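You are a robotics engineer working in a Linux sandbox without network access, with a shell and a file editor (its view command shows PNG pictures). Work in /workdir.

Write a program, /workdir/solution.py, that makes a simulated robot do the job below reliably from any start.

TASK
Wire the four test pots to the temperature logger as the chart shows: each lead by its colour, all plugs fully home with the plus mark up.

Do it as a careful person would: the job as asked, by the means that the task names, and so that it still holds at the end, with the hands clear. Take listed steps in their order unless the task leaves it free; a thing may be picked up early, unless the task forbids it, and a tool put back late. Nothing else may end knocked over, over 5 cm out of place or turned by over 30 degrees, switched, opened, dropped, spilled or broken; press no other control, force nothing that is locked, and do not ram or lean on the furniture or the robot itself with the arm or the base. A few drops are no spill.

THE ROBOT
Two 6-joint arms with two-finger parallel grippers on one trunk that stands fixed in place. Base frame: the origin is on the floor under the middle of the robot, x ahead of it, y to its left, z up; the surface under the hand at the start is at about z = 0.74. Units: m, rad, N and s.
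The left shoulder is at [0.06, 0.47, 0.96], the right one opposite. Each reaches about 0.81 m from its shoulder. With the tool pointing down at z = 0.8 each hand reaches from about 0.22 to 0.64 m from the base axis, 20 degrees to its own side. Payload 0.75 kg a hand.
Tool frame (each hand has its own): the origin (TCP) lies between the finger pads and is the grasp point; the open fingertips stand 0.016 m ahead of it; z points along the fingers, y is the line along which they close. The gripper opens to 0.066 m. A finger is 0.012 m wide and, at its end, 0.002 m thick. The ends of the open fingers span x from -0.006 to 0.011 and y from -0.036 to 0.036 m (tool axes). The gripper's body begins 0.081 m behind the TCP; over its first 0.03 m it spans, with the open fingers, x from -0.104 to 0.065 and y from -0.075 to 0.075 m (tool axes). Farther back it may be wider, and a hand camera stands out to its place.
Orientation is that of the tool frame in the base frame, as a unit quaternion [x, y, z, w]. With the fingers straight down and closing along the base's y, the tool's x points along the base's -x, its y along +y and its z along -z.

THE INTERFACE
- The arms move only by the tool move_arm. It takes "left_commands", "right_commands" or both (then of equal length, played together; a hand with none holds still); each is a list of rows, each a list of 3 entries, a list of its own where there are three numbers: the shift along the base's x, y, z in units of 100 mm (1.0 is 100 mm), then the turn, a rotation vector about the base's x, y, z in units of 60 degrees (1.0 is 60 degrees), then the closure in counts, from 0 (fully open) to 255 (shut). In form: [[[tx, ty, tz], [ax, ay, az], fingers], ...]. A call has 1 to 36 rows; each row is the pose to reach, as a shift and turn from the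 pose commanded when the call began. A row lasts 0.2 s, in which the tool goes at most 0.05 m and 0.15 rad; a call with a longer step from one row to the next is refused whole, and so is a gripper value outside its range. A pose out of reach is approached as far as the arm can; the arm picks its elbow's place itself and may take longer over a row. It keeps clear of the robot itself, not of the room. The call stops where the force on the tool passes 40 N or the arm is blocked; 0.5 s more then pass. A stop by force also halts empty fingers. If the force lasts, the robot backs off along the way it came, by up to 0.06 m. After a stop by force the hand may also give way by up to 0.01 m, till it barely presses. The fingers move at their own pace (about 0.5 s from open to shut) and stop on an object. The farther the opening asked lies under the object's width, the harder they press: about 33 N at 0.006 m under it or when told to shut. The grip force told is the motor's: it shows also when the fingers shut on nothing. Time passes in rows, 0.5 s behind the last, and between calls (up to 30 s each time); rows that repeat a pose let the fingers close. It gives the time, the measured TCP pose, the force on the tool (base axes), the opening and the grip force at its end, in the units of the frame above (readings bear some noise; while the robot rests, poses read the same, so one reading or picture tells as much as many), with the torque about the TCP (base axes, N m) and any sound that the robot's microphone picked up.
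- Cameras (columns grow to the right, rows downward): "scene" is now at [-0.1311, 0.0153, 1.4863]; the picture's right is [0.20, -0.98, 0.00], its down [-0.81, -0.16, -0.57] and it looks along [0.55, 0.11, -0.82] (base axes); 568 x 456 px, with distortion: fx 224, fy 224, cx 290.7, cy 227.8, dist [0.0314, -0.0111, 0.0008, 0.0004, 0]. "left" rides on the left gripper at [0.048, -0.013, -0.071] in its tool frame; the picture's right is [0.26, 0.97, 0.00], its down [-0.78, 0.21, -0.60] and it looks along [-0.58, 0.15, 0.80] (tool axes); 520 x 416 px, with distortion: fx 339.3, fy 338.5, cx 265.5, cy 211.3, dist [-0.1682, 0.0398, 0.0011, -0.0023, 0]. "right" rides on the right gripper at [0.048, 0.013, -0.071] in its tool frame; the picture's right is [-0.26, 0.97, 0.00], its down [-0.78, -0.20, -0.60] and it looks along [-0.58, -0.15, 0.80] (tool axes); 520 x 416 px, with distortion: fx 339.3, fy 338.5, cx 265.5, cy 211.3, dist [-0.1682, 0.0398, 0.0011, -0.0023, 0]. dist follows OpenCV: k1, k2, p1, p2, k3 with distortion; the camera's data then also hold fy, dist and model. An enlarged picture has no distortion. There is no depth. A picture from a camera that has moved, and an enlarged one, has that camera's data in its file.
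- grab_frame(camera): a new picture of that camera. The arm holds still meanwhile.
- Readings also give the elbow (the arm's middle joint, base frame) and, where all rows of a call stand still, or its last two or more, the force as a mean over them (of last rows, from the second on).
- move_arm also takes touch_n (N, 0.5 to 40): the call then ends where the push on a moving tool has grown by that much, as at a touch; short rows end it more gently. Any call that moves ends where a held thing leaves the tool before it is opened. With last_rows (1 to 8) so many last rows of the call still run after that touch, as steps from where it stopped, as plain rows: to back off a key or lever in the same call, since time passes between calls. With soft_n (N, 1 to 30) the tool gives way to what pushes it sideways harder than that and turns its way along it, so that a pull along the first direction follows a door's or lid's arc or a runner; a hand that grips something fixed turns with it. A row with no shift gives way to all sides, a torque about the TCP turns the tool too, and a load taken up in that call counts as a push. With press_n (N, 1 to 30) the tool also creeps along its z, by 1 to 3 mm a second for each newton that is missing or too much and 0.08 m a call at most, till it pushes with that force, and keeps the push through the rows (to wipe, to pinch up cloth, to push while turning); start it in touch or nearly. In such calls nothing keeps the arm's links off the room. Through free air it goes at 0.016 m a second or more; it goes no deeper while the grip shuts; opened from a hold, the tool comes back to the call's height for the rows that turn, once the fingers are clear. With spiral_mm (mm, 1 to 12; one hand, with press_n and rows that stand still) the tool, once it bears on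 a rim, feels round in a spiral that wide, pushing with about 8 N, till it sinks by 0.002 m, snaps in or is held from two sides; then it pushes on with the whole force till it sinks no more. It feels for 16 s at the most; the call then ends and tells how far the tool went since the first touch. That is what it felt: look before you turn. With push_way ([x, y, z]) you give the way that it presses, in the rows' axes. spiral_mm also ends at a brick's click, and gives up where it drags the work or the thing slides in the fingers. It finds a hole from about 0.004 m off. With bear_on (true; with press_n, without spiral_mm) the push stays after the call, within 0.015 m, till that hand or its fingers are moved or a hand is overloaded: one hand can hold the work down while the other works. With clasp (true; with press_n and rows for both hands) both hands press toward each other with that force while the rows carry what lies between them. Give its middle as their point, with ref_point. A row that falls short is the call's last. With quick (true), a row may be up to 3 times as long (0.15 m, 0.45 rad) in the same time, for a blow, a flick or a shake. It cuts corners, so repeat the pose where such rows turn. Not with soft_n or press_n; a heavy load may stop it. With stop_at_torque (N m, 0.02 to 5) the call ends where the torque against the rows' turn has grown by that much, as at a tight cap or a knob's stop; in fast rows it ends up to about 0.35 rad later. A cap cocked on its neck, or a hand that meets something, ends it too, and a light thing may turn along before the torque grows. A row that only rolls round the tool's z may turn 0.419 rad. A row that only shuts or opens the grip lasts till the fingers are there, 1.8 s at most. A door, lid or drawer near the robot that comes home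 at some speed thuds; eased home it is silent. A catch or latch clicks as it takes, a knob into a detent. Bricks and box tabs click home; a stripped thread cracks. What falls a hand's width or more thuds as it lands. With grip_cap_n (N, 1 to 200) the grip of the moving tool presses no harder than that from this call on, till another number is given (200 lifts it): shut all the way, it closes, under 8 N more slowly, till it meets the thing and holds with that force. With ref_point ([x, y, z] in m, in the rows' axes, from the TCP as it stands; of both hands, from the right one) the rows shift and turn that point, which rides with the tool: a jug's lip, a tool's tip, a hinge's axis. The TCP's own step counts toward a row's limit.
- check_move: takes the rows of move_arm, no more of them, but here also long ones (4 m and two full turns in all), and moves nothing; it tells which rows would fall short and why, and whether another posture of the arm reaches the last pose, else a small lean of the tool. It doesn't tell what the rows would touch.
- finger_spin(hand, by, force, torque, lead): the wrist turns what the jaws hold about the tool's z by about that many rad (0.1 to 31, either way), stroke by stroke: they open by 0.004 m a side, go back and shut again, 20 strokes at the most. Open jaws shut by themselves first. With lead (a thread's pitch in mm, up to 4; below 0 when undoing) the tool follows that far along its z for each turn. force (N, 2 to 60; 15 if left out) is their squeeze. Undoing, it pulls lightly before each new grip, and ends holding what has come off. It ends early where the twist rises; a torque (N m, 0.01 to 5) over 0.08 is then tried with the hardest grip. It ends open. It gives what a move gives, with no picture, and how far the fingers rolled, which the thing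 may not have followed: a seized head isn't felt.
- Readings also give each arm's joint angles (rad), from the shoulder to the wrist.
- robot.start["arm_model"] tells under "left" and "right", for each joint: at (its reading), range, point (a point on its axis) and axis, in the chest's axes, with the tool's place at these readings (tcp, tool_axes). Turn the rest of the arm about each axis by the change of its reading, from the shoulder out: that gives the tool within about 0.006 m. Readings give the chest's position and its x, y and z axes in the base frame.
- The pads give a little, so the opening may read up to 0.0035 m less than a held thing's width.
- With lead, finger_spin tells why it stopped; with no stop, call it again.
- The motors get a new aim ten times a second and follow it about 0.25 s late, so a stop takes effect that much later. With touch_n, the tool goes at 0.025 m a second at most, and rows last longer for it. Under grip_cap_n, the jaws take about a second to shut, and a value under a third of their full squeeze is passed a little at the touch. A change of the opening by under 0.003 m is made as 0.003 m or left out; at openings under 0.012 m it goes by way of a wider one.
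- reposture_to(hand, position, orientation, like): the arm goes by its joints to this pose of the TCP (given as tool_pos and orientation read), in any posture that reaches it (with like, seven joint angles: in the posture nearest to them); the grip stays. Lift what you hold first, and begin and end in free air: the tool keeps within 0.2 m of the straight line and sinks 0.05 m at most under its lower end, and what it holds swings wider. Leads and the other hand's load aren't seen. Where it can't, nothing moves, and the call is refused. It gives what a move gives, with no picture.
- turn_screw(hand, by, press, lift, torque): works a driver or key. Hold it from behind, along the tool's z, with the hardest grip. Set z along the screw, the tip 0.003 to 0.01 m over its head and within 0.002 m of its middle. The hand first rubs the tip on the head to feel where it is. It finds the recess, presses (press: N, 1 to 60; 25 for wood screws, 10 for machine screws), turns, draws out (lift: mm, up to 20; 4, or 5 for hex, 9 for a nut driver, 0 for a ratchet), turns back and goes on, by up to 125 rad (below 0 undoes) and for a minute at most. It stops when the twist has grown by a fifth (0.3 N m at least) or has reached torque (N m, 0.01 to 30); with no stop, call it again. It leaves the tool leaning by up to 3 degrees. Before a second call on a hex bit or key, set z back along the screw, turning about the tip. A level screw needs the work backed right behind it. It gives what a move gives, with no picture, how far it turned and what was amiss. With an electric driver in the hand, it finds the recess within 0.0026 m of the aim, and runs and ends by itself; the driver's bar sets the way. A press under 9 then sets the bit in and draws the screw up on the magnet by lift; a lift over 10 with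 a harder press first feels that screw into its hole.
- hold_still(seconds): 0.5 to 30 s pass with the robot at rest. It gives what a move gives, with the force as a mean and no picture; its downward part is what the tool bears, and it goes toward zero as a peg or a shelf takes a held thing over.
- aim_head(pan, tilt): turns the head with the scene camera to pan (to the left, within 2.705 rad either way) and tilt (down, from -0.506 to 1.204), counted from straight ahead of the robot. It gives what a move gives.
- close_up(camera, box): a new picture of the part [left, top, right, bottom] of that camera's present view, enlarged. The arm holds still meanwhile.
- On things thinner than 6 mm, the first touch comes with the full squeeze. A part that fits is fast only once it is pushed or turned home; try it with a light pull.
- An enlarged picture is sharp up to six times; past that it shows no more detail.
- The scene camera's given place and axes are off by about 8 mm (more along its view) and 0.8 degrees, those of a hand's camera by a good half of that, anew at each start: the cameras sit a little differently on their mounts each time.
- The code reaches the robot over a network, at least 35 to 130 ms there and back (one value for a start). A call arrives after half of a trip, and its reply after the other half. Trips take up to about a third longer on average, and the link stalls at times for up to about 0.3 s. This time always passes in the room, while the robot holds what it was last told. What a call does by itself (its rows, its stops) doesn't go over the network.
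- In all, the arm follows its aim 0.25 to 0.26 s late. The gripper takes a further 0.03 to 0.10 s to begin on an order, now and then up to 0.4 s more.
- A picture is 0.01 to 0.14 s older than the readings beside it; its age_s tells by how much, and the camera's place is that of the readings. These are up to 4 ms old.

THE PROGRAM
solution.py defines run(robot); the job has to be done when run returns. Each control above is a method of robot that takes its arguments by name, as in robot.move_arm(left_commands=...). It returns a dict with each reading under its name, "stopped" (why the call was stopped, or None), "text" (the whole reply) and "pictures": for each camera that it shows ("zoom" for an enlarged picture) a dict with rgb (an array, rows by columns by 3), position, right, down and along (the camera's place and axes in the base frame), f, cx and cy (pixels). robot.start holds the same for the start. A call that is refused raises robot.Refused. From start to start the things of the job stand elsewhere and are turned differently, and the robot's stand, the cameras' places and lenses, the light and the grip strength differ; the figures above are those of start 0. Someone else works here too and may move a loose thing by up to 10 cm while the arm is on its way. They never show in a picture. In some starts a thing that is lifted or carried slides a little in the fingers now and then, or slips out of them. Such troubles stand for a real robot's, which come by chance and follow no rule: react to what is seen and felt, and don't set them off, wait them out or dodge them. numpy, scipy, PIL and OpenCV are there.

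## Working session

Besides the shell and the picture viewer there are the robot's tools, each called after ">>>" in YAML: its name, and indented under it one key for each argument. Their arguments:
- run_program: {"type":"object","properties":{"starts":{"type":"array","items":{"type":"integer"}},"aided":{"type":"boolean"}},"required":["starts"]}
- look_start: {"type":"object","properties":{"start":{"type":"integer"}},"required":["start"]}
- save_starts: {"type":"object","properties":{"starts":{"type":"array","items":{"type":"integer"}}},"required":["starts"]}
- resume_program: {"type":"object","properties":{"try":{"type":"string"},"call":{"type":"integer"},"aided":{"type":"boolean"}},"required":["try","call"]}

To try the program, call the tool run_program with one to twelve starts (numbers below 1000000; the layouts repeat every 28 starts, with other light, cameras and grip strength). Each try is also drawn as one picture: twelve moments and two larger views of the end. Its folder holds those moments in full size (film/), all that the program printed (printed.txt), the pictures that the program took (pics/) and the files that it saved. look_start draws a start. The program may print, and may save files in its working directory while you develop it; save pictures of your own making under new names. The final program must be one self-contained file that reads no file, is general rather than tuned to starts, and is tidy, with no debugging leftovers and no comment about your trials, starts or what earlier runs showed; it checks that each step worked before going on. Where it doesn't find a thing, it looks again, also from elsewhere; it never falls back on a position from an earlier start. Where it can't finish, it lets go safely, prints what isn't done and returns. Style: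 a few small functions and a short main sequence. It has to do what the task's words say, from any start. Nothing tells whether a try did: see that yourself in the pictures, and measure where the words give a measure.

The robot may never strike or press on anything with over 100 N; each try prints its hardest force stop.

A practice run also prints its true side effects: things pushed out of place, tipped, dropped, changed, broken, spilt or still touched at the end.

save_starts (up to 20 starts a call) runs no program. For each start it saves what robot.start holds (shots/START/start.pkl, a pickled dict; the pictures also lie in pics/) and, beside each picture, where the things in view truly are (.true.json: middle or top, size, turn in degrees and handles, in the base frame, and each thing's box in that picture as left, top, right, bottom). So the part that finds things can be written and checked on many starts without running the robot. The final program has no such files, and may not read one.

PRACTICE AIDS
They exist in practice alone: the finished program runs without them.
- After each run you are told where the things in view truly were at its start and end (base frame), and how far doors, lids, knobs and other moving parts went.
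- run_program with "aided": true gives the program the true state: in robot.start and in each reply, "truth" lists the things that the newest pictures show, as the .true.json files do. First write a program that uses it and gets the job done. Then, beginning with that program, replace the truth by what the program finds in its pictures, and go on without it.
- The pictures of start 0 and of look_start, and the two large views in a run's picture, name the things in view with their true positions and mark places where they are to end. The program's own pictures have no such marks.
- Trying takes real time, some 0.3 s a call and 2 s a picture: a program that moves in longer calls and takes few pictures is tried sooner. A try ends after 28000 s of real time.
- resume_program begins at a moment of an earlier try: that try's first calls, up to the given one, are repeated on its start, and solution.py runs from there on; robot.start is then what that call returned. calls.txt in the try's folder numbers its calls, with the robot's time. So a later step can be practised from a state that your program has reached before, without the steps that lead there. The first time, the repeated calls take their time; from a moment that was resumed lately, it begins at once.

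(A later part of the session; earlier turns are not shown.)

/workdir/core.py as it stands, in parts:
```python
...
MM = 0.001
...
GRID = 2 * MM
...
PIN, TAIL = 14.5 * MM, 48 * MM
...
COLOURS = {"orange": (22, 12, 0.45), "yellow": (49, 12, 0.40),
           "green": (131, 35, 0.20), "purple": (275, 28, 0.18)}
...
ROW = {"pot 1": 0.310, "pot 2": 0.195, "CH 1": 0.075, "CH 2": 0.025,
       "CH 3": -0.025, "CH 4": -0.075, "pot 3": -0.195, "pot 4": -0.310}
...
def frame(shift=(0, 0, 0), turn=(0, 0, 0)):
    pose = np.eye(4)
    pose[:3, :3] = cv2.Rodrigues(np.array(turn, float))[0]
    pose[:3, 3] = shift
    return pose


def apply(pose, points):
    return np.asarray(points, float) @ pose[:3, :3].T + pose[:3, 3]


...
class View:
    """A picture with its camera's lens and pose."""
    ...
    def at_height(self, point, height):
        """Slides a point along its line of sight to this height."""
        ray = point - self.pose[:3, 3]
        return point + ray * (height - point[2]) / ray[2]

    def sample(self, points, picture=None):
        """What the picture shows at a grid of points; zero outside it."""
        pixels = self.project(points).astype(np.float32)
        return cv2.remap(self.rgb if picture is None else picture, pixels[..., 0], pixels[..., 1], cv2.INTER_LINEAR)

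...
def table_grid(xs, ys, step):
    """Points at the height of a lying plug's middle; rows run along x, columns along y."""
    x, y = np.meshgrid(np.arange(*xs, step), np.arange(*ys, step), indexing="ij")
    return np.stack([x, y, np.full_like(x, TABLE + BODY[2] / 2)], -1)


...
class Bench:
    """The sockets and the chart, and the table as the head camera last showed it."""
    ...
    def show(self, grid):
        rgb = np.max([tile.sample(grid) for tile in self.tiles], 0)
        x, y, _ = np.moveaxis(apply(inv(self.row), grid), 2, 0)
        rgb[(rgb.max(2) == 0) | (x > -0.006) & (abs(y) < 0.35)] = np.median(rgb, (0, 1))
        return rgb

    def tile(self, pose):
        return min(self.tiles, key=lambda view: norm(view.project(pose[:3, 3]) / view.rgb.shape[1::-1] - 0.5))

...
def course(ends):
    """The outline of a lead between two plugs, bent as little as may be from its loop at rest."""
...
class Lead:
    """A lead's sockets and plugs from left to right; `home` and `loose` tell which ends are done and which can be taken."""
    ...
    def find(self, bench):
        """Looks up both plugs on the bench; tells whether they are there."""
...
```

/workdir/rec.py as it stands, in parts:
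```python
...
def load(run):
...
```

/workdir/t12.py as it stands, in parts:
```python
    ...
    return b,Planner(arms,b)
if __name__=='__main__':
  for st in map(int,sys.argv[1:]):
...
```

View /workdir/v/m0.png

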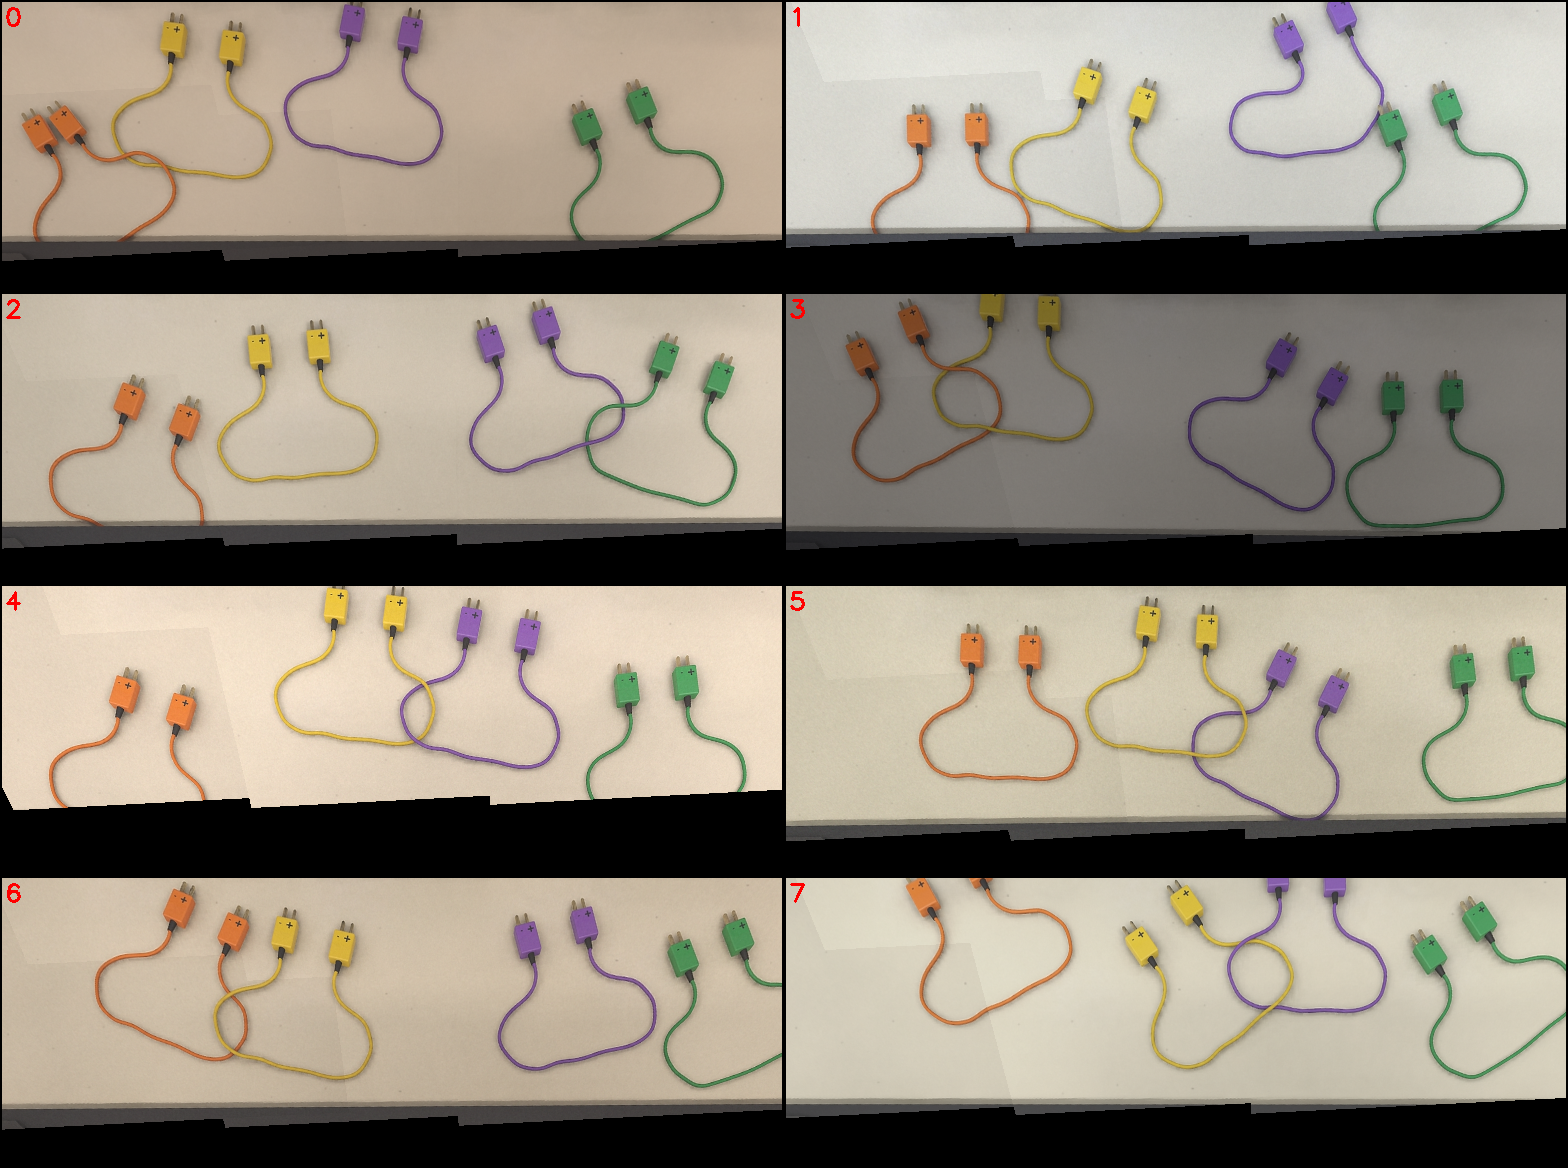

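View /workdir/v/m1.png

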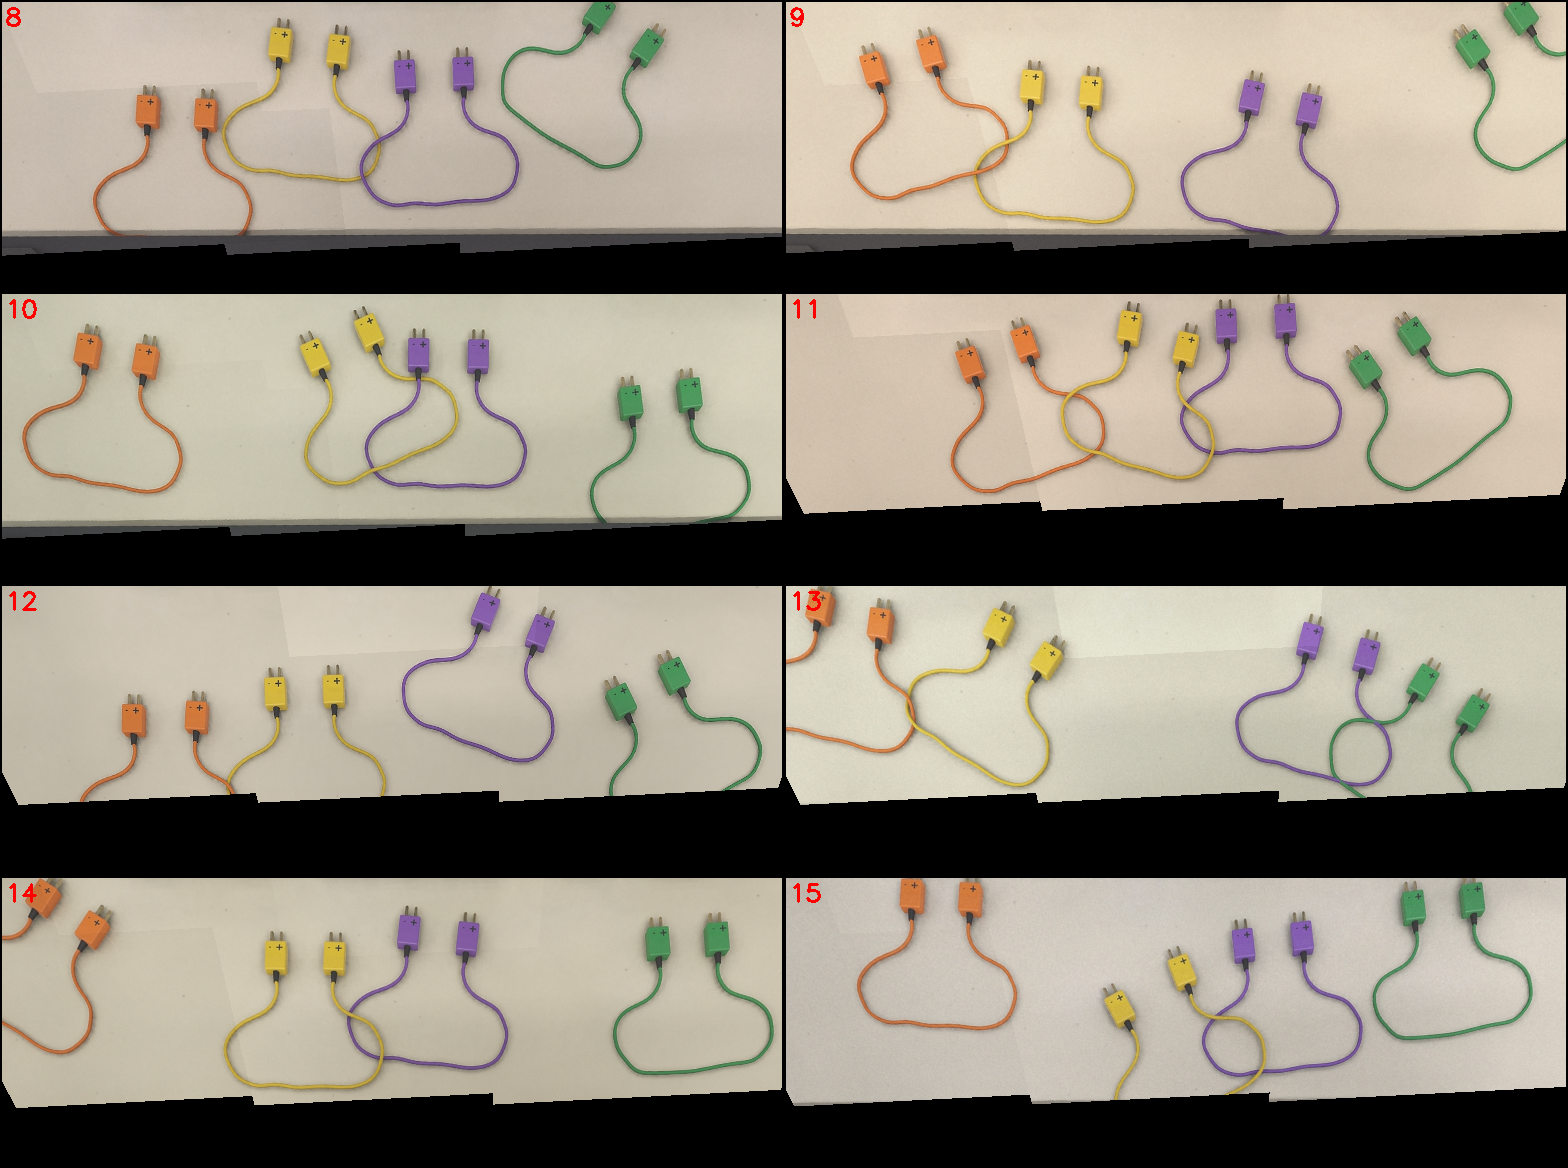

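View /workdir/v/m2.png

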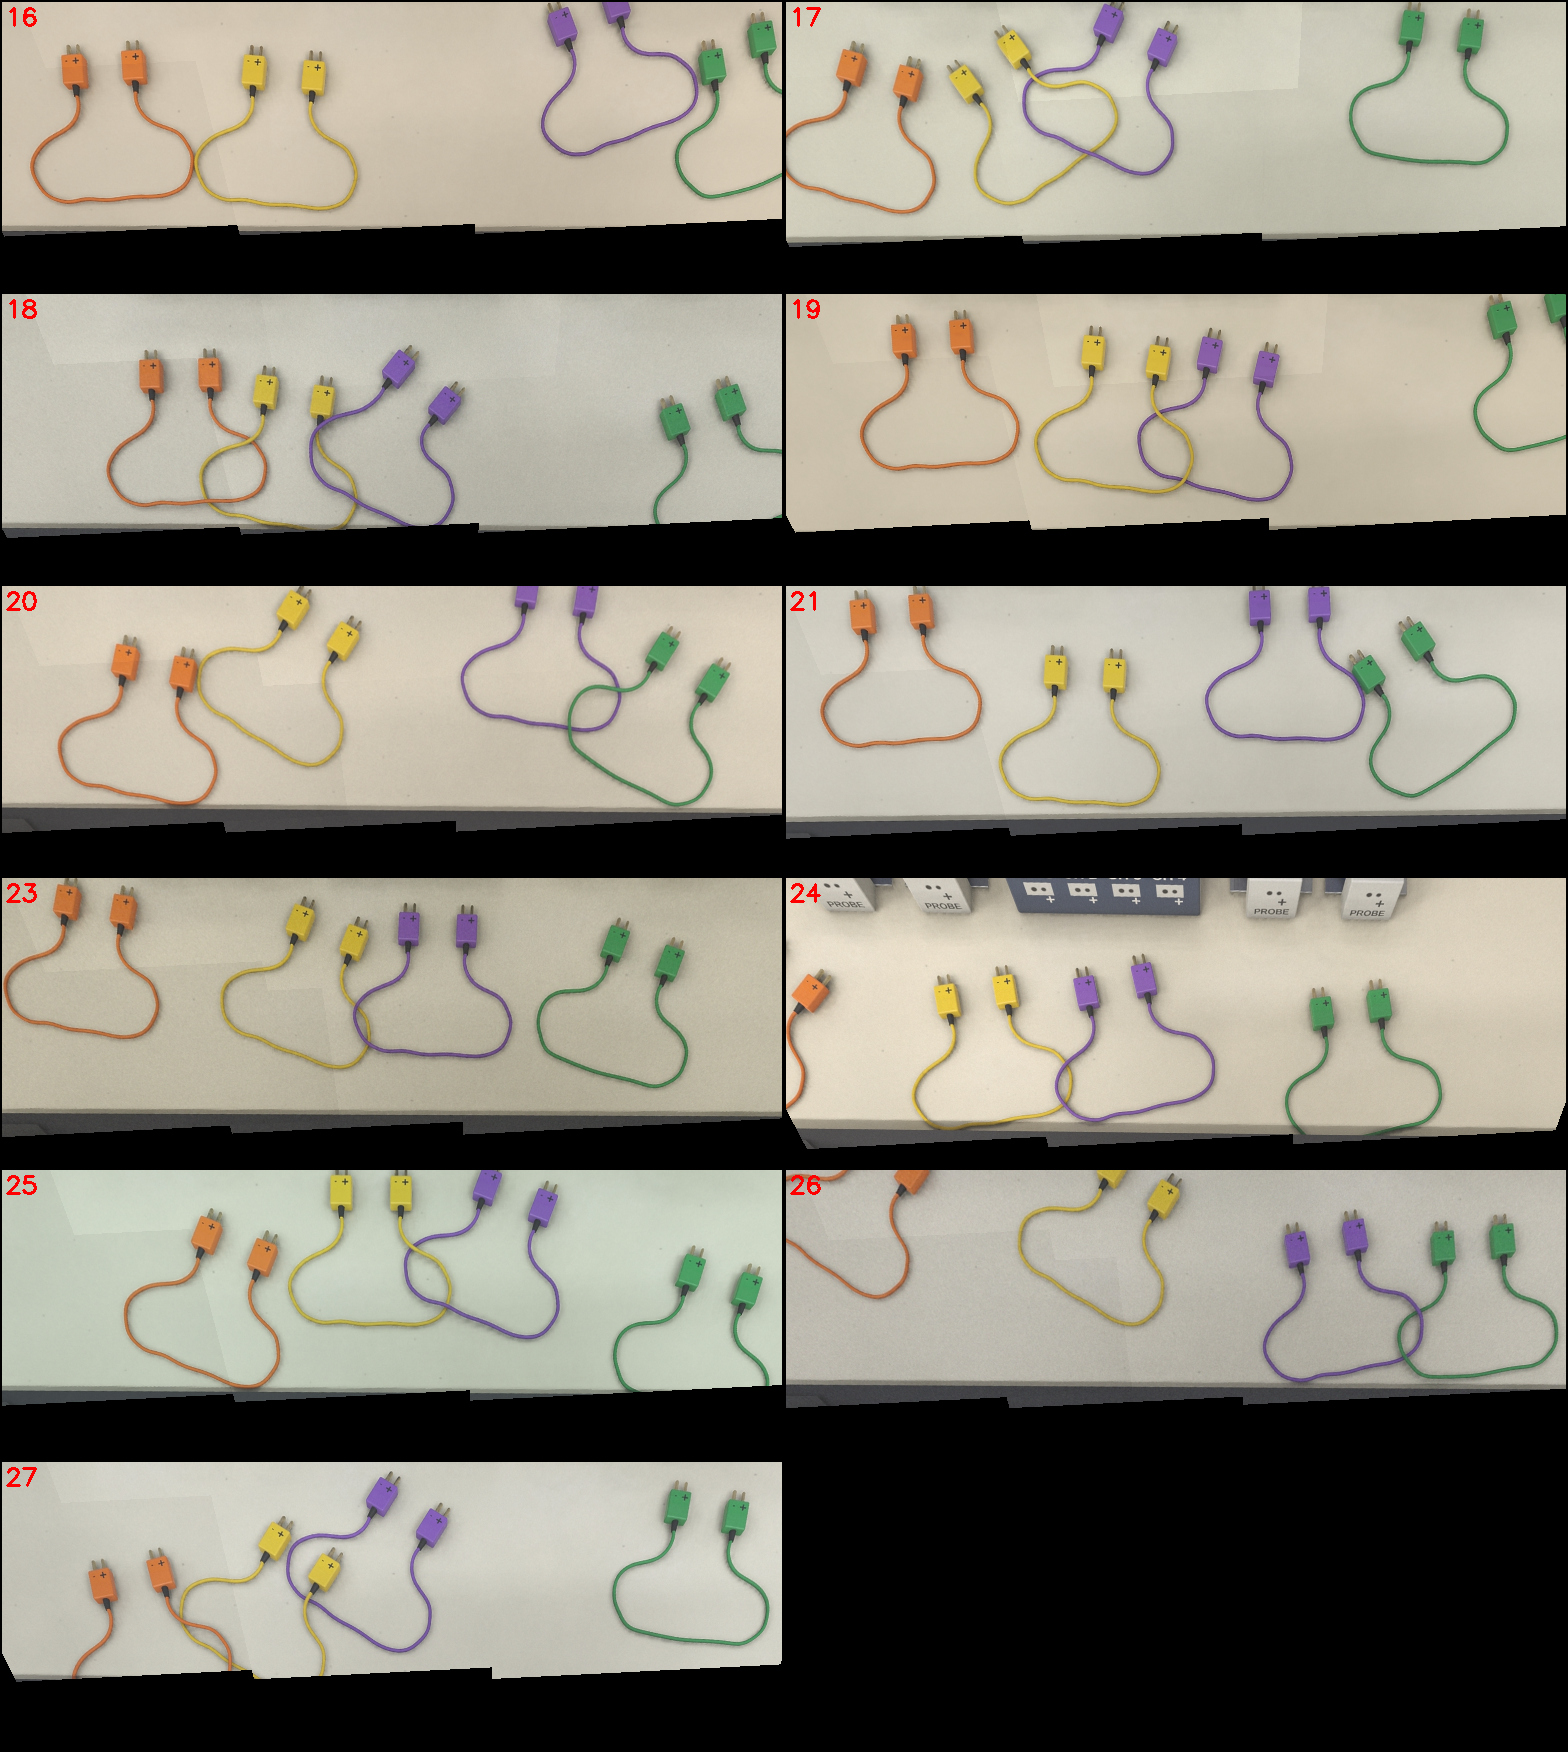

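```bash
cd /workdir; for r in 019_start40 019_start50 020_start30 020_start31 020_start32 020_start35 020_start46 020_start54; do echo == $r; grep -E "MOVE|FAILED|MISSING" runs/$r/log.txt | cut -c1-110; done
```

```text
== 019_start40
#20 MOVE yellow CH 3 from [375. 136.] 0 to socket
#53 MOVE yellow pot 1 from [393. 213.] 10 to socket
#133 MOVE purple CH 2 from [466. -50.] -20 to socket
#185 MOVE purple pot 4 from [ 441. -119.] -30 to socket
#217 MOVE green pot 2 from [ 358. -202.] 20 to [325.  80.]
#236 MOVE green CH 1 from [ 354. -242.] -70 to [325.  20.]
#255 MOVE green pot 2 from [327.  87.] 30 to socket
#317 MOVE green CH 1 from [324.   8.] -70 to socket
#350 MOVE orange pot 3 from [340. 386.] 20 to [325.  50.]
#354 sight_plug FAILED the orange plug's outline is unclear
#354 pick FAILED the orange plug's outline is unclear
#361 MOVE orange pot 3 from [340. 386.] 20 to [325.  50.]
#380 MOVE orange CH 4 from [435. 415.] 50 to [340.  80.]
#399 MOVE orange pot 3 from [302.  29.] -90 to [325. -40.]
#401 sight_plug FAILED the orange plug doesn't show its plus mark
#401 pick FAILED the orange plug doesn't show its plus mark
#408 MOVE orange pot 3 from [302.  29.] -90 to [325. -40.]
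#410 sight_plug FAILED the orange plug doesn't show its plus mark
#410 pick FAILED the orange plug doesn't show its plus mark
#417 MOVE orange pot 3 from [302.  29.] -90 to [325. -55.]
#419 sight_plug FAILED the orange plug doesn't show its plus mark
#419 pick FAILED the orange plug doesn't show its plus mark
#426 MOVE orange pot 3 from [302.  29.] -90 to [325. -40.]
#428 sight_plug FAILED the orange plug doesn't show its plus mark
#428 pick FAILED the orange plug doesn't show its plus mark
#435 MOVE orange pot 3 from [302.  29.] -90 to [325. -55.]
#437 sight_plug FAILED the orange plug doesn't show its plus mark
#437 pick FAILED the orange plug doesn't show its plus mark
#444 MOVE orange pot 3 from [302.  29.] -90 to [ 325. -145.]
#446 sight_plug FAILED the orange plug doesn't show its plus mark
#446 pick FAILED the orange plug doesn't show its plus mark
#453 MOVE orange pot 3 from [302.  29.] -90 to [ 325. -145.]
#455 sight_plug FAILED the orange plug doesn't show its plus mark
#455 pick FAILED the orange plug doesn't show its plus mark
#462 MOVE orange pot 3 from [302.  29.] -90 to [325. -40.]
#464 sight_plug FAILED the orange plug doesn't show its plus mark
#464 pick FAILED the orange plug doesn't show its plus mark
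#471 MOVE orange pot 3 from [302.  29.] -90 to [325. -55.]
#473 sight_plug FAILED the orange plug doesn't show its plus mark
#473 pick FAILED the orange plug doesn't show its plus mark
#480 MOVE orange pot 3 from [302.  29.] -90 to [325. -40.]
#482 sight_plug FAILED the orange plug doesn't show its plus mark
#482 pick FAILED the orange plug doesn't show its plus mark
#489 MOVE orange pot 3 from [302.  29.] -90 to [340. -55.]
#491 sight_plug FAILED the orange plug doesn't show its plus mark
#491 pick FAILED the orange plug doesn't show its plus mark
#498 MOVE orange pot 3 from [302.  29.] -90 to [325. -40.]
#500 sight_plug FAILED the orange plug doesn't show its plus mark
#500 pick FAILED the orange plug doesn't show its plus mark
#507 MOVE orange pot 3 from [302.  29.] -90 to [325. -55.]
#509 sight_plug FAILED the orange plug doesn't show its plus mark
#509 pick FAILED the orange plug doesn't show its plus mark
#516 MOVE orange pot 3 from [302.  29.] -90 to [325. -25.]
#518 sight_plug FAILED the orange plug doesn't show its plus mark
#518 pick FAILED the orange plug doesn't show its plus mark
#525 MOVE orange pot 3 from [302.  29.] -90 to [325. -40.]
#527 sight_plug FAILED the orange plug doesn't show its plus mark
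#527 pick FAILED the orange plug doesn't show its plus mark
#534 MOVE orange pot 3 from [302.  29.] -90 to [325. -55.]
#536 sight_plug FAILED the orange plug doesn't show its plus mark
#536 pick FAILED the orange plug doesn't show its plus mark
#543 MOVE orange pot 3 from [302.  29.] -90 to [ 325. -145.]
#545 sight_plug FAILED the orange plug doesn't show its plus mark
#545 pick FAILED the orange plug doesn't show its plus mark
#552 MOVE orange pot 3 from [302.  29.] -90 to [ 325. -145.]
#554 sight_plug FAILED the orange plug doesn't show its plus mark
#554 pick FAILED the orange plug doesn't show its plus mark
#561 MOVE orange pot 3 from [302.  29.] -90 to [325. -40.]
#563 sight_plug FAILED the orange plug doesn't show its plus mark
#563 pick FAILED the orange plug doesn't show its plus mark
#570 MOVE orange pot 3 from [302.  29.] -90 to [325. -55.]
#572 sight_plug FAILED the orange plug doesn't show its plus mark
#572 pick FAILED the orange plug doesn't show its plus mark
#579 MOVE orange pot 3 from [302.  29.] -90 to [325. -40.]
#581 sight_plug FAILED the orange plug doesn't show its plus mark
#581 pick FAILED the orange plug doesn't show its plus mark
#588 MOVE orange pot 3 from [302.  29.] -90 to [340. -55.]
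#590 sight_plug FAILED the orange plug doesn't show its plus mark
#590 pick FAILED the orange plug doesn't show its plus mark
#597 MOVE orange pot 3 from [302.  29.] -90 to [325. -40.]
#599 sight_plug FAILED the orange plug doesn't show its plus mark
#599 pick FAILED the orange plug doesn't show its plus mark
#606 MOVE orange pot 3 from [302.  29.] -90 to [310. -25.]
#608 sight_plug FAILED the orange plug doesn't show its plus mark
#608 pick FAILED the orange plug doesn't show its plus mark
#615 MOVE orange pot 3 from [302.  29.] -90 to [325. -55.]
#617 sight_plug FAILED the orange plug doesn't show its plus mark
#617 pick FAILED the orange plug doesn't show its plus mark
#624 MOVE orange pot 3 from [302.  29.] -90 to [325. -25.]
#626 sight_plug FAILED the orange plug doesn't show its plus mark
#626 pick FAILED the orange plug doesn't show its plus mark
#633 MOVE orange pot 3 from [302.  29.] -90 to [325. -40.]
#635 sight_plug FAILED the orange plug doesn't show its plus mark
#635 pick FAILED the orange plug doesn't show its plus mark
#642 MOVE orange pot 3 from [302.  29.] -90 to [325. -55.]
#644 sight_plug FAILED the orange plug doesn't show its plus mark
#644 pick FAILED the orange plug doesn't show its plus mark
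#651 MOVE orange pot 3 from [302.  29.] -90 to [ 325. -145.]
#653 sight_plug FAILED the orange plug doesn't show its plus mark
#653 pick FAILED the orange plug doesn't show its plus mark
== 019_start50
#20 MOVE yellow CH 3 from [408. 138.] -20 to socket
#53 MOVE yellow pot 1 from [435. 211.] 40 to socket
#89 MOVE green pot 2 from [ 442. -204.] 20 to [310.  65.]
#108 MOVE green CH 1 from [ 395. -221.] -60 to [ 325. -205.]
#127 MOVE purple CH 2 from [468. -72.] -20 to socket
#159 MOVE purple pot 4 from [ 441. -141.] -30 to socket
#192 MOVE green CH 1 from [ 320. -212.] -20 to [340.  20.]
#211 MOVE green pot 2 from [305.  71.] 30 to socket
#253 MOVE green CH 1 from [343.  17.] -60 to socket
#295 MOVE orange pot 3 from [433. 367.] -10 to [310.  80.]
#314 MOVE orange CH 4 from [385. 379.] 60 to [310. 125.]
#333 MOVE orange pot 3 from [310.  74.] -20 to [310. -55.]
#352 MOVE orange pot 3 from [309. -61.] -10 to socket
#395 MOVE orange CH 4 from [296. 121.] 90 to socket
== 020_start30
#20 MOVE yellow CH 3 from [467. 111.] 10 to socket
#52 MOVE yellow pot 1 from [459. 183.] 30 to socket
#84 MOVE green pot 2 from [ 452. -318.] -20 to [355. -10.]
#103 MOVE purple pot 4 from [ 474. -170.] -20 to socket
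#110 sight_plug FAILED the purple plug's outline is unclear
#110 pick FAILED the purple plug's outline is unclear
#117 MOVE purple pot 4 from [ 474. -170.] -20 to socket
#121 sight_plug FAILED the purple plug's outline is unclear
#121 pick FAILED the purple plug's outline is unclear
#128 MOVE purple pot 4 from [ 474. -170.] -20 to socket
#135 sight_plug FAILED the purple plug's outline is unclear
#135 pick FAILED the purple plug's outline is unclear
#142 MOVE purple pot 4 from [ 474. -170.] -20 to socket
#146 sight_plug FAILED the purple plug's outline is unclear
#146 pick FAILED the purple plug's outline is unclear
#153 MOVE purple pot 4 from [ 474. -170.] -20 to socket
== 020_start31
#20 MOVE yellow CH 3 from [501. 216.] 0 to socket
#63 MOVE orange pot 3 from [461. 361.] 40 to [325.  95.]
#82 MOVE yellow pot 1 from [359. 225.] 50 to socket
#89 sight_plug FAILED the yellow plug's outline is unclear
#89 pick FAILED the yellow plug's outline is unclear
#96 MOVE yellow pot 1 from [359. 225.] 50 to socket
#100 sight_plug FAILED the yellow plug's outline is unclear
#100 pick FAILED the yellow plug's outline is unclear
#107 MOVE yellow pot 1 from [361. 225.] 50 to socket
#111 sight_plug FAILED the yellow plug's outline is unclear
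#111 pick FAILED the yellow plug's outline is unclear
#118 MOVE yellow pot 1 from [361. 225.] 50 to socket
#122 sight_plug FAILED the yellow plug's outline is unclear
#122 pick FAILED the yellow plug's outline is unclear
#129 MOVE yellow pot 1 from [359. 225.] 50 to socket
== 020_start32
#20 MOVE orange pot 3 from [348. 296.] -20 to [325. 245.]
#22 sight_plug FAILED the orange plug's outline is unclear
#22 pick FAILED the orange plug's outline is unclear
#29 MOVE orange pot 3 from [348. 296.] -20 to [325. 245.]
#48 MOVE yellow pot 1 from [473. 119.] -10 to socket
#80 MOVE yellow CH 3 from [463.  49.] -40 to socket
#92 sight_socket FAILED the socket's holes are not in view
#94 sight_socket FAILED the socket's holes are not in view
#96 sight_socket FAILED the socket's holes are not in view
#96 plug_in FAILED the socket's holes are not in view
#105 MOVE purple CH 2 from [429. -11.] -30 to [340.  20.]
#124 MOVE yellow CH 3 from [394.  34.] -20 to socket
#134 sight_held FAILED the yellow plug sits badly in the fingers
#134 pick FAILED the yellow plug sits badly in the fingers
#143 MOVE yellow CH 3 from [398.  26.] -20 to socket
#155 sight_socket FAILED the socket's holes are not in view
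#157 sight_socket FAILED the socket's holes are not in view
#159 sight_socket FAILED the socket's holes are not in view
#159 plug_in FAILED the socket's holes are not in view
#168 MOVE yellow CH 3 from [397.  11.] -30 to socket
#180 sight_socket FAILED the socket's holes are not in view
#182 sight_socket FAILED the socket's holes are not in view
#184 sight_socket FAILED the socket's holes are not in view
#184 plug_in FAILED the socket's holes are not in view
#193 MOVE yellow CH 3 from [393.  -3.] -40 to socket
== 020_start35
#20 MOVE orange pot 3 from [537. 317.] 30 to [370. 155.]
#39 MOVE orange CH 4 from [503. 381.] 30 to [385. 200.]
#58 MOVE yellow CH 3 from [489.  63.] 30 to socket
#108 MOVE yellow pot 1 from [441. 117.] 30 to socket
#152 MOVE green pot 2 from [ 425. -227.] 30 to [310.  65.]
#171 MOVE purple CH 2 from [475. -27.] -40 to socket
#204 MOVE purple pot 4 from [ 513. -131.] -40 to socket
#248 MOVE orange pot 3 from [368. 150.] -20 to [355. -40.]
#267 MOVE orange CH 4 from [375. 203.] 40 to [340.   5.]
#286 MOVE green CH 1 from [ 389. -229.] -60 to [355.  35.]
#305 MOVE green pot 2 from [310.  70.] 20 to [355. 245.]
#324 MOVE green CH 1 from [367.  39.] 10 to socket
#356 MOVE green pot 2 from [343. 247.] 40 to socket
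#399 MOVE orange pot 3 from [318. -15.] -90 to socket
#432 MOVE orange CH 4 from [404. -48.] 20 to socket
== 020_start46
#20 MOVE purple pot 4 from [383. -23.] -40 to socket
#52 MOVE purple CH 2 from [414.  36.] 70 to [355.  50.]
#71 MOVE purple CH 2 from [363.  61.] 40 to socket
#113 MOVE orange CH 4 from [421. 338.] 0 to [370. 305.]
#132 MOVE orange pot 3 from [423. 268.] 0 to [310. -55.]
#151 MOVE yellow pot 1 from [355. 109.] 50 to [310. 350.]
#170 MOVE orange pot 3 from [299. 202.] 0 to [340. -55.]
#189 MOVE yellow CH 3 from [297.  -1.] 10 to [370.   5.]
#208 MOVE yellow pot 1 from [274. 304.] 70 to [370. 335.]
#227 MOVE orange CH 4 from [357. 287.] 40 to [325. -25.]
#246 MOVE yellow pot 1 from [289. 117.] 60 to [340. 335.]
#265 MOVE yellow CH 3 from [280.   2.] -20 to [400.  35.]
#284 MOVE orange pot 3 from [310. -26.] -110 to [ 340. -175.]
#287 sight_plug FAILED the orange plug is not where it was
#287 pick FAILED the orange plug is not where it was
#294 MOVE orange pot 3 from [310. -26.] -110 to [ 340. -175.]
#297 sight_plug FAILED the orange plug is not where it was
#297 pick FAILED the orange plug is not where it was
#304 MOVE orange pot 3 from [310. -26.] -110 to [ 340. -175.]
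#307 sight_plug FAILED the orange plug is not where it was
#307 pick FAILED the orange plug is not where it was
#314 MOVE orange pot 3 from [310. -26.] -110 to [ 340. -175.]
#317 sight_plug FAILED the orange plug is not where it was
#317 pick FAILED the orange plug is not where it was
#324 MOVE orange pot 3 from [310. -26.] -110 to [ 340. -175.]
== 020_start54
#20 MOVE yellow CH 3 from [433.  67.] -30 to socket
#52 MOVE yellow pot 1 from [469. 134.] 0 to socket
#115 plug_in FAILED the yellow plug did not go into pot 1
#124 MOVE yellow pot 1 from [475. 133.] -10 to socket
#156 MOVE green pot 2 from [ 377. -256.] 0 to [ 310. -280.]
#165 send FAILED the right arm stopped in row 1 (right hand): the force on the tool passed its limit at 40 N (
#165 pick FAILED the right arm stopped in row 1 (right hand): the force on the tool passed its limit at 40 N (
#172 MOVE green pot 2 from [ 379. -256.] 0 to [ 310. -280.]
#191 MOVE green pot 2 from [ 309. -289.] -10 to [310.  50.]
#210 MOVE green CH 1 from [ 334. -274.] -70 to [ 310. -295.]
#229 MOVE purple pot 4 from [376. -82.] -20 to socket
#236 sight_plug FAILED the purple plug's outline is unclear
#236 pick FAILED the purple plug's outline is unclear
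#243 MOVE purple pot 4 from [376. -82.] -20 to socket
#250 sight_plug FAILED the purple plug's outline is unclear
#250 pick FAILED the purple plug's outline is unclear
#257 MOVE purple pot 4 from [376. -82.] -20 to socket
#289 MOVE purple CH 2 from [ 381. -235.] -40 to [310.  50.]
#291 sight_plug FAILED the purple plug doesn't show its plus mark
#291 pick FAILED the purple plug doesn't show its plus mark
#298 MOVE purple CH 2 from [ 381. -235.] -40 to [310.  50.]
#300 sight_plug FAILED the purple plug doesn't show its plus mark
#300 pick FAILED the purple plug doesn't show its plus mark
#307 MOVE purple CH 2 from [ 381. -235.] -40 to [310.  50.]
#309 sight_plug FAILED the purple plug doesn't show its plus mark
#309 pick FAILED the purple plug doesn't show its plus mark
#316 MOVE purple CH 2 from [ 381. -235.] -40 to [325.  50.]
#318 sight_plug FAILED the purple plug doesn't show its plus mark
#318 pick FAILED the purple plug doesn't show its plus mark
#325 MOVE purple CH 2 from [ 381. -235.] -40 to [310.  50.]
```

```bash
cd /workdir; cp core.py core_f.py; cat > tr.py <<'EOF'
import pickle,sys,time,core
from core import *
from scipy import sparse
from scipy.sparse.csgraph import dijkstra
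HIDDEN=0.225
CHART={"yellow": ("pot 1", "CH 3"), "green": ("pot 2", "CH 1"), "orange": ("pot 3", "CH 4"), "purple": ("pot 4", "CH 2")}
def bench_of(item):
    tag,row,tiles=item
    b=Bench.__new__(Bench); b.row=row; b.chart=CHART; b.tiles=[]
    for t in tiles:
        v=View.__new__(View); v.__dict__.update(t); b.tiles.append(v)
    b.sockets={n:row@frame((0,y,0)) for n,y in ROW.items()}
    b.grid=table_grid((0.18,row[0,3]+0.06),(-0.6,0.7),GRID); b.map=b.show(b.grid)
    leads=[Lead(b,c) for c in CHART]
    for l in leads: l.home={0,1}; l.ok=l.find(b)
    return b,leads
def cheapest_way(cost,start,end):
    """The cells on the cheapest way across a grid."""
    width,flat=cost.shape[1],cost.ravel()
    steps=(1,width-1,width,width+1)
    graph=sparse.diags([(flat[step:]+flat[:-step])*length for step,length in zip(steps,(1,2**.5,1,2**.5))],steps,format="csr")
    first,last=(np.ravel_multi_index(cell,cost.shape,mode="clip") for cell in (start,end))
    before,way=dijkstra(graph,False,last,True)[1],[first]
    while way[-1]!=last: way.append(before[way[-1]])
    return np.transpose(np.unravel_index(way,cost.shape))
def length(c): return norm(np.diff(c,axis=0),axis=1).sum()
def tints(b):
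    hsv=cv2.cvtColor((b.map/np.median(b.map,(0,1))).astype(np.float32),cv2.COLOR_RGB2HSV)
    t={c:np.clip(hsv[...,1]/least,0,1)*np.clip(2.2-abs(hsv[...,0]-hue)/spread*1.6,0,1) for c,(hue,spread,least) in COLOURS.items()}
    return t,hsv
def trace(b,colour,ends):
    t,hsv=tints(b)
    anything=np.maximum(np.max(list(t.values()),0),np.clip(3-4*hsv[...,2],0,1))
    cost=1+9*(1-t[colour])+100*(1-anything)**2
    cost[b.grid[...,0]<HIDDEN]=5
    cost[:,[0,-1]]=1e4
    tails=[b.tile(p).at_height(apply(p,(-TAIL,0,0)),b.grid[0,0,2]) for p in ends]
    cells=cheapest_way(cost,*[np.round((p-b.grid[0,0])[:2]/GRID).astype(int) for p in tails])
    pts=ndimage.gaussian_filter1d(b.grid[tuple(cells.T)][:,:2],1.5,0,mode='nearest')
    seen=ndimage.grey_dilation(t[colour],1)[tuple(cells.T)]
    return pts,seen
if __name__=='__main__':
    S=pickle.load(open('set.pkl','rb')); ims=[]
    for k in map(int,sys.argv[2:]):
        b,leads=bench_of(S[k]); t0=time.time()
        g=table_grid((0.16,0.56),(-0.48,0.6),1.4*MM)
        im=np.max([t.sample(g) for t in b.tiles],0)[::-1,::-1].copy()
        px=lambda p: np.round(np.stack([(g[0,-1,1]-p[...,1])/1.4/MM,(g[-1,0,0]-p[...,0])/1.4/MM],-1)*16).astype(np.int32)
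        o=[]
        for l in leads:
            if not l.ok: continue
            pts,seen=trace(b,l.colour,l.ends); o.append(f'{l.colour[0]}{length(pts)*1000:.0f}')
            cv2.polylines(im,[px(pts)],False,(0,0,0),1,cv2.LINE_AA,4)
            cv2.polylines(im,[px(course(l.ends))],False,(0,0,255),1,cv2.LINE_AA,4)
            for p in pts[seen<0.3]: cv2.circle(im,tuple(px(p).tolist()),24,(255,0,0),-1,cv2.LINE_AA,4)
        cv2.putText(im,f'{k} {S[k][0]} '+' '.join(o),(4,16),0,0.5,(255,0,0),1); ims.append(im[...,::-1])
    if len(ims)%2: ims.append(0*ims[0])
    cv2.imwrite(sys.argv[1],np.vstack([np.hstack(ims[i:i+2]) for i in range(0,len(ims),2)]))
    print(time.time()-t0)
EOF
python3 -c "
import pickle; S=pickle.load(open('set.pkl','rb')); print([(i,s[0]) for i,s in enumerate(S) if i>=28])"
python3 tr.py v/a.png 0 3 10 18 27 12 36 40
```

```text
[(28, 'start40#20'), (29, 'start40#53'), (30, 'start40#133'), (31, 'start40#185'), (32, 'start40#217'), (33, 'start40#236'), (34, 'start40#255'), (35, 'start40#317'), (36, 'start40#350'), (37, 'start40#361'), (38, 'start40#380'), (39, 'start40#399'), (40, 'start40#408'), (41, 'start40#417'), (42, 'start40#426'), (43, 'start40#435'), (44, 'start50#20'), (45, 'start50#53'), (46, 'start50#89'), (47, 'start50#108'), (48, 'start50#127'), (49, 'start50#159'), (50, 'start50#192'), (51, 'start50#211'), (52, 'start50#253'), (53, 'start50#295'), (54, 'start50#314'), (55, 'start50#333'), (56, 'start50#352'), (57, 'start50#395'), (58, 'start50#428'), (59, 'start30#20'), (60, 'start30#52'), (61, 'start30#84'), (62, 'start30#103'), (63, 'start30#117'), (64, 'start30#128'), (65, 'start30#142'), (66, 'start30#153'), (67, 'start31#20'), (68, 'start31#63'), (69, 'start31#82'), (70, 'start31#96'), (71, 'start31#107'), (72, 'start31#118'), (73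, 'start31#129'), (74, 'start32#20'), (75, 'start32#29'), (76, 'start32#48'), (77, 'start32#80'), (78, 'start32#105'), (79, 'start32#124'), (80, 'start32#143'), (81, 'start32#168'), (82, 'start32#193'), (83, 'start35#20'), (84, 'start35#39'), (85, 'start35#58'), (86, 'start35#108'), (87, 'start35#152'), (88, 'start35#171'), (89, 'start35#204'), (90, 'start35#248'), (91, 'start35#267'), (92, 'start35#286'), (93, 'start35#305'), (94, 'start35#324'), (95, 'start35#356'), (96, 'start35#399'), (97, 'start35#432'), (98, 'start35#492'), (99, 'start46#20'), (100, 'start46#52'), (101, 'start46#71'), (102, 'start46#113'), (103, 'start46#132'), (104, 'start46#151'), (105, 'start46#170'), (106, 'start46#189'), (107, 'start46#208'), (108, 'start46#227'), (109, 'start46#246'), (110, 'start46#265'), (111, 'start46#284'), (112, 'start46#294'), (113, 'start46#304'), (114, 'start46#314'), (115, 'start46#324'), (116, 'start54#20'), (117, 'start54#52'), (118, 'start54#124'), (119, 'start54#156'), (120, 'start54#172'), (121, 'start54#191'), (122, 'start54#210'), (123, 'start54#229'), (124, 'start54#243'), (125, 'start54#257'), (126, 'start54#289'), (127, 'start54#298'), (128, 'start54#307'), (129, 'start54#316'), (130, 'start54#325')]
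0.3522472381591797
```

View /workdir/v/a.png

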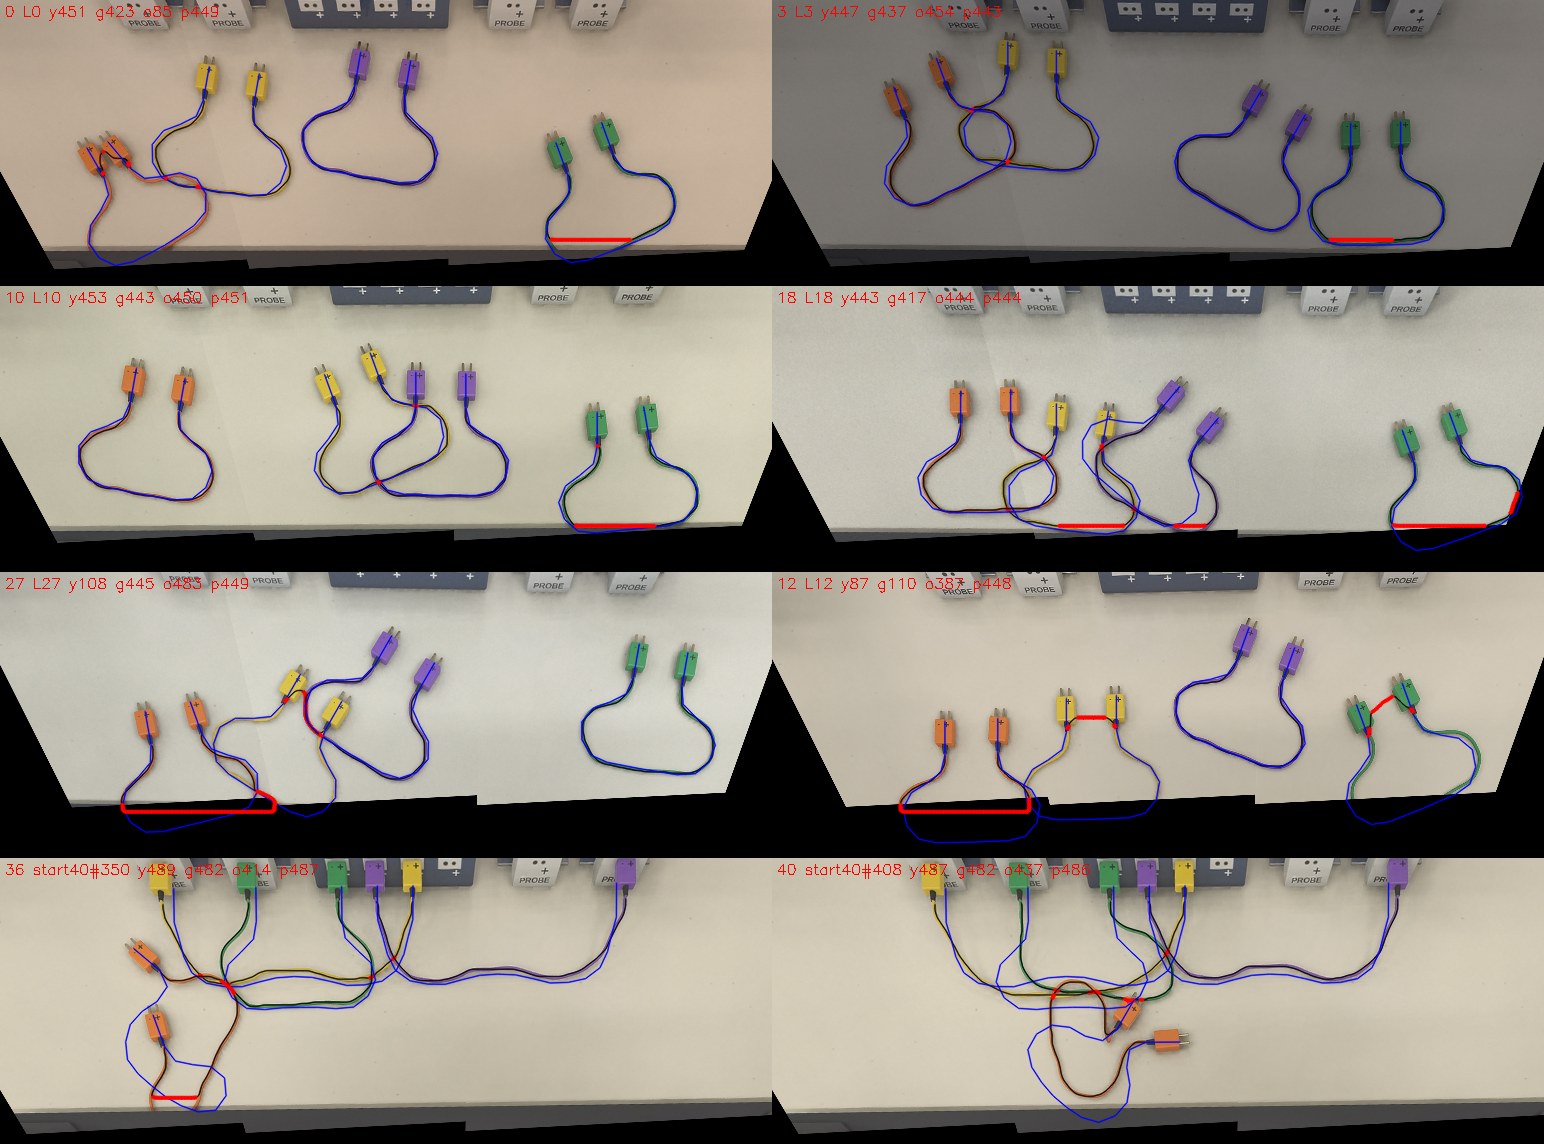

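```bash
cd /workdir; python3 - <<'EOF'
s=open('tr.py').read()
a=s.index('def trace('); b=s.index("if __name__")
s=s[:a]+'''def trace(b,colour,ends):
    t,hsv=tints(b)
    anything=np.maximum(np.max(list(t.values()),0),np.clip(3-4*hsv[...,2],0,1))
    cost=1+20*(1-t[colour])+300*(1-anything)**2
    hidden=(b.grid[...,0]<HIDDEN)|(np.min([tile.sample(b.grid,tile.clear)==0 for tile in b.tiles],0))
    cost[ndimage.binary_dilation(hidden,iterations=2)]=3
    cost[:,[0,-1]]=1e4
    for p in ends:
        mid=b.tile(p).at_height(apply(p,MIDDLE),b.grid[0,0,2])
        cost[norm(b.grid-mid,axis=2)<0.024]=1e3
    tails=[b.tile(p).at_height(apply(p,(-TAIL,0,0)),b.grid[0,0,2]) for p in ends]
    cells=cheapest_way(cost,*[np.round((p-b.grid[0,0])[:2]/GRID).astype(int) for p in tails])
    pts=ndimage.gaussian_filter1d(b.grid[tuple(cells.T)][:,:2],1.5,0,mode='nearest')
    seen=t[colour][tuple(cells.T)]
    hid=cost[tuple(cells.T)]==3
    seen[hid]=np.nan
    return pts,seen
def crossings(A,B):
    d=norm(A[:,None]-B,axis=2)
    lab,n=ndimage.label(d<0.0045,np.ones((3,3)))
    return [np.nonzero(lab==k+1) for k in range(n)]
'''+s[b:]
s=s.replace("        o=[]\n","        o=[]; T={}\n").replace("o.append(f'{l.colour[0]}{length(pts)*1000:.0f}')","o.append(f'{l.colour[0]}{length(pts)*1000:.0f}'); T[l.colour]=pts,seen")
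s=s.replace("        cv2.putText(im,f'{k} {S","""        for c1,c2 in itertools.combinations(T,2):
            for i,j in crossings(T[c1][0],T[c2][0]):
                p=T[c1][0][i].mean(0); v=T[c1][1][i].min(),T[c2][1][j].min()
                cv2.putText(im,f'{c1[0]}{v[0]:.1f}{c2[0]}{v[1]:.1f}'.replace('0.','.'),tuple((px(p)//16+[6,0]).tolist()),0,0.4,(0,0,0),1)
        cv2.putText(im,f'{k} {S""")
s=s.replace("            cv2.polylines(im,[px(pts)],False,(0,0,0),1,cv2.LINE_AA,4)\n            cv2.polylines(im,[px(course(l.ends))],False,(0,0,255),1,cv2.LINE_AA,4)\n","            cv2.polylines(im,[px(pts)],False,(255,255,255),1,cv2.LINE_AA,4)\n").replace("            for p in pts[seen<0.3]: cv2.circle(im,tuple(px(p).tolist()),24,(255,0,0),-1,cv2.LINE_AA,4)\n","")
open('tr.py','w').write(s)
EOF
python3 tr.py v/a.png 0 2 3 10 18 27 12 13 36 40
```

```text
0.5149261951446533
```

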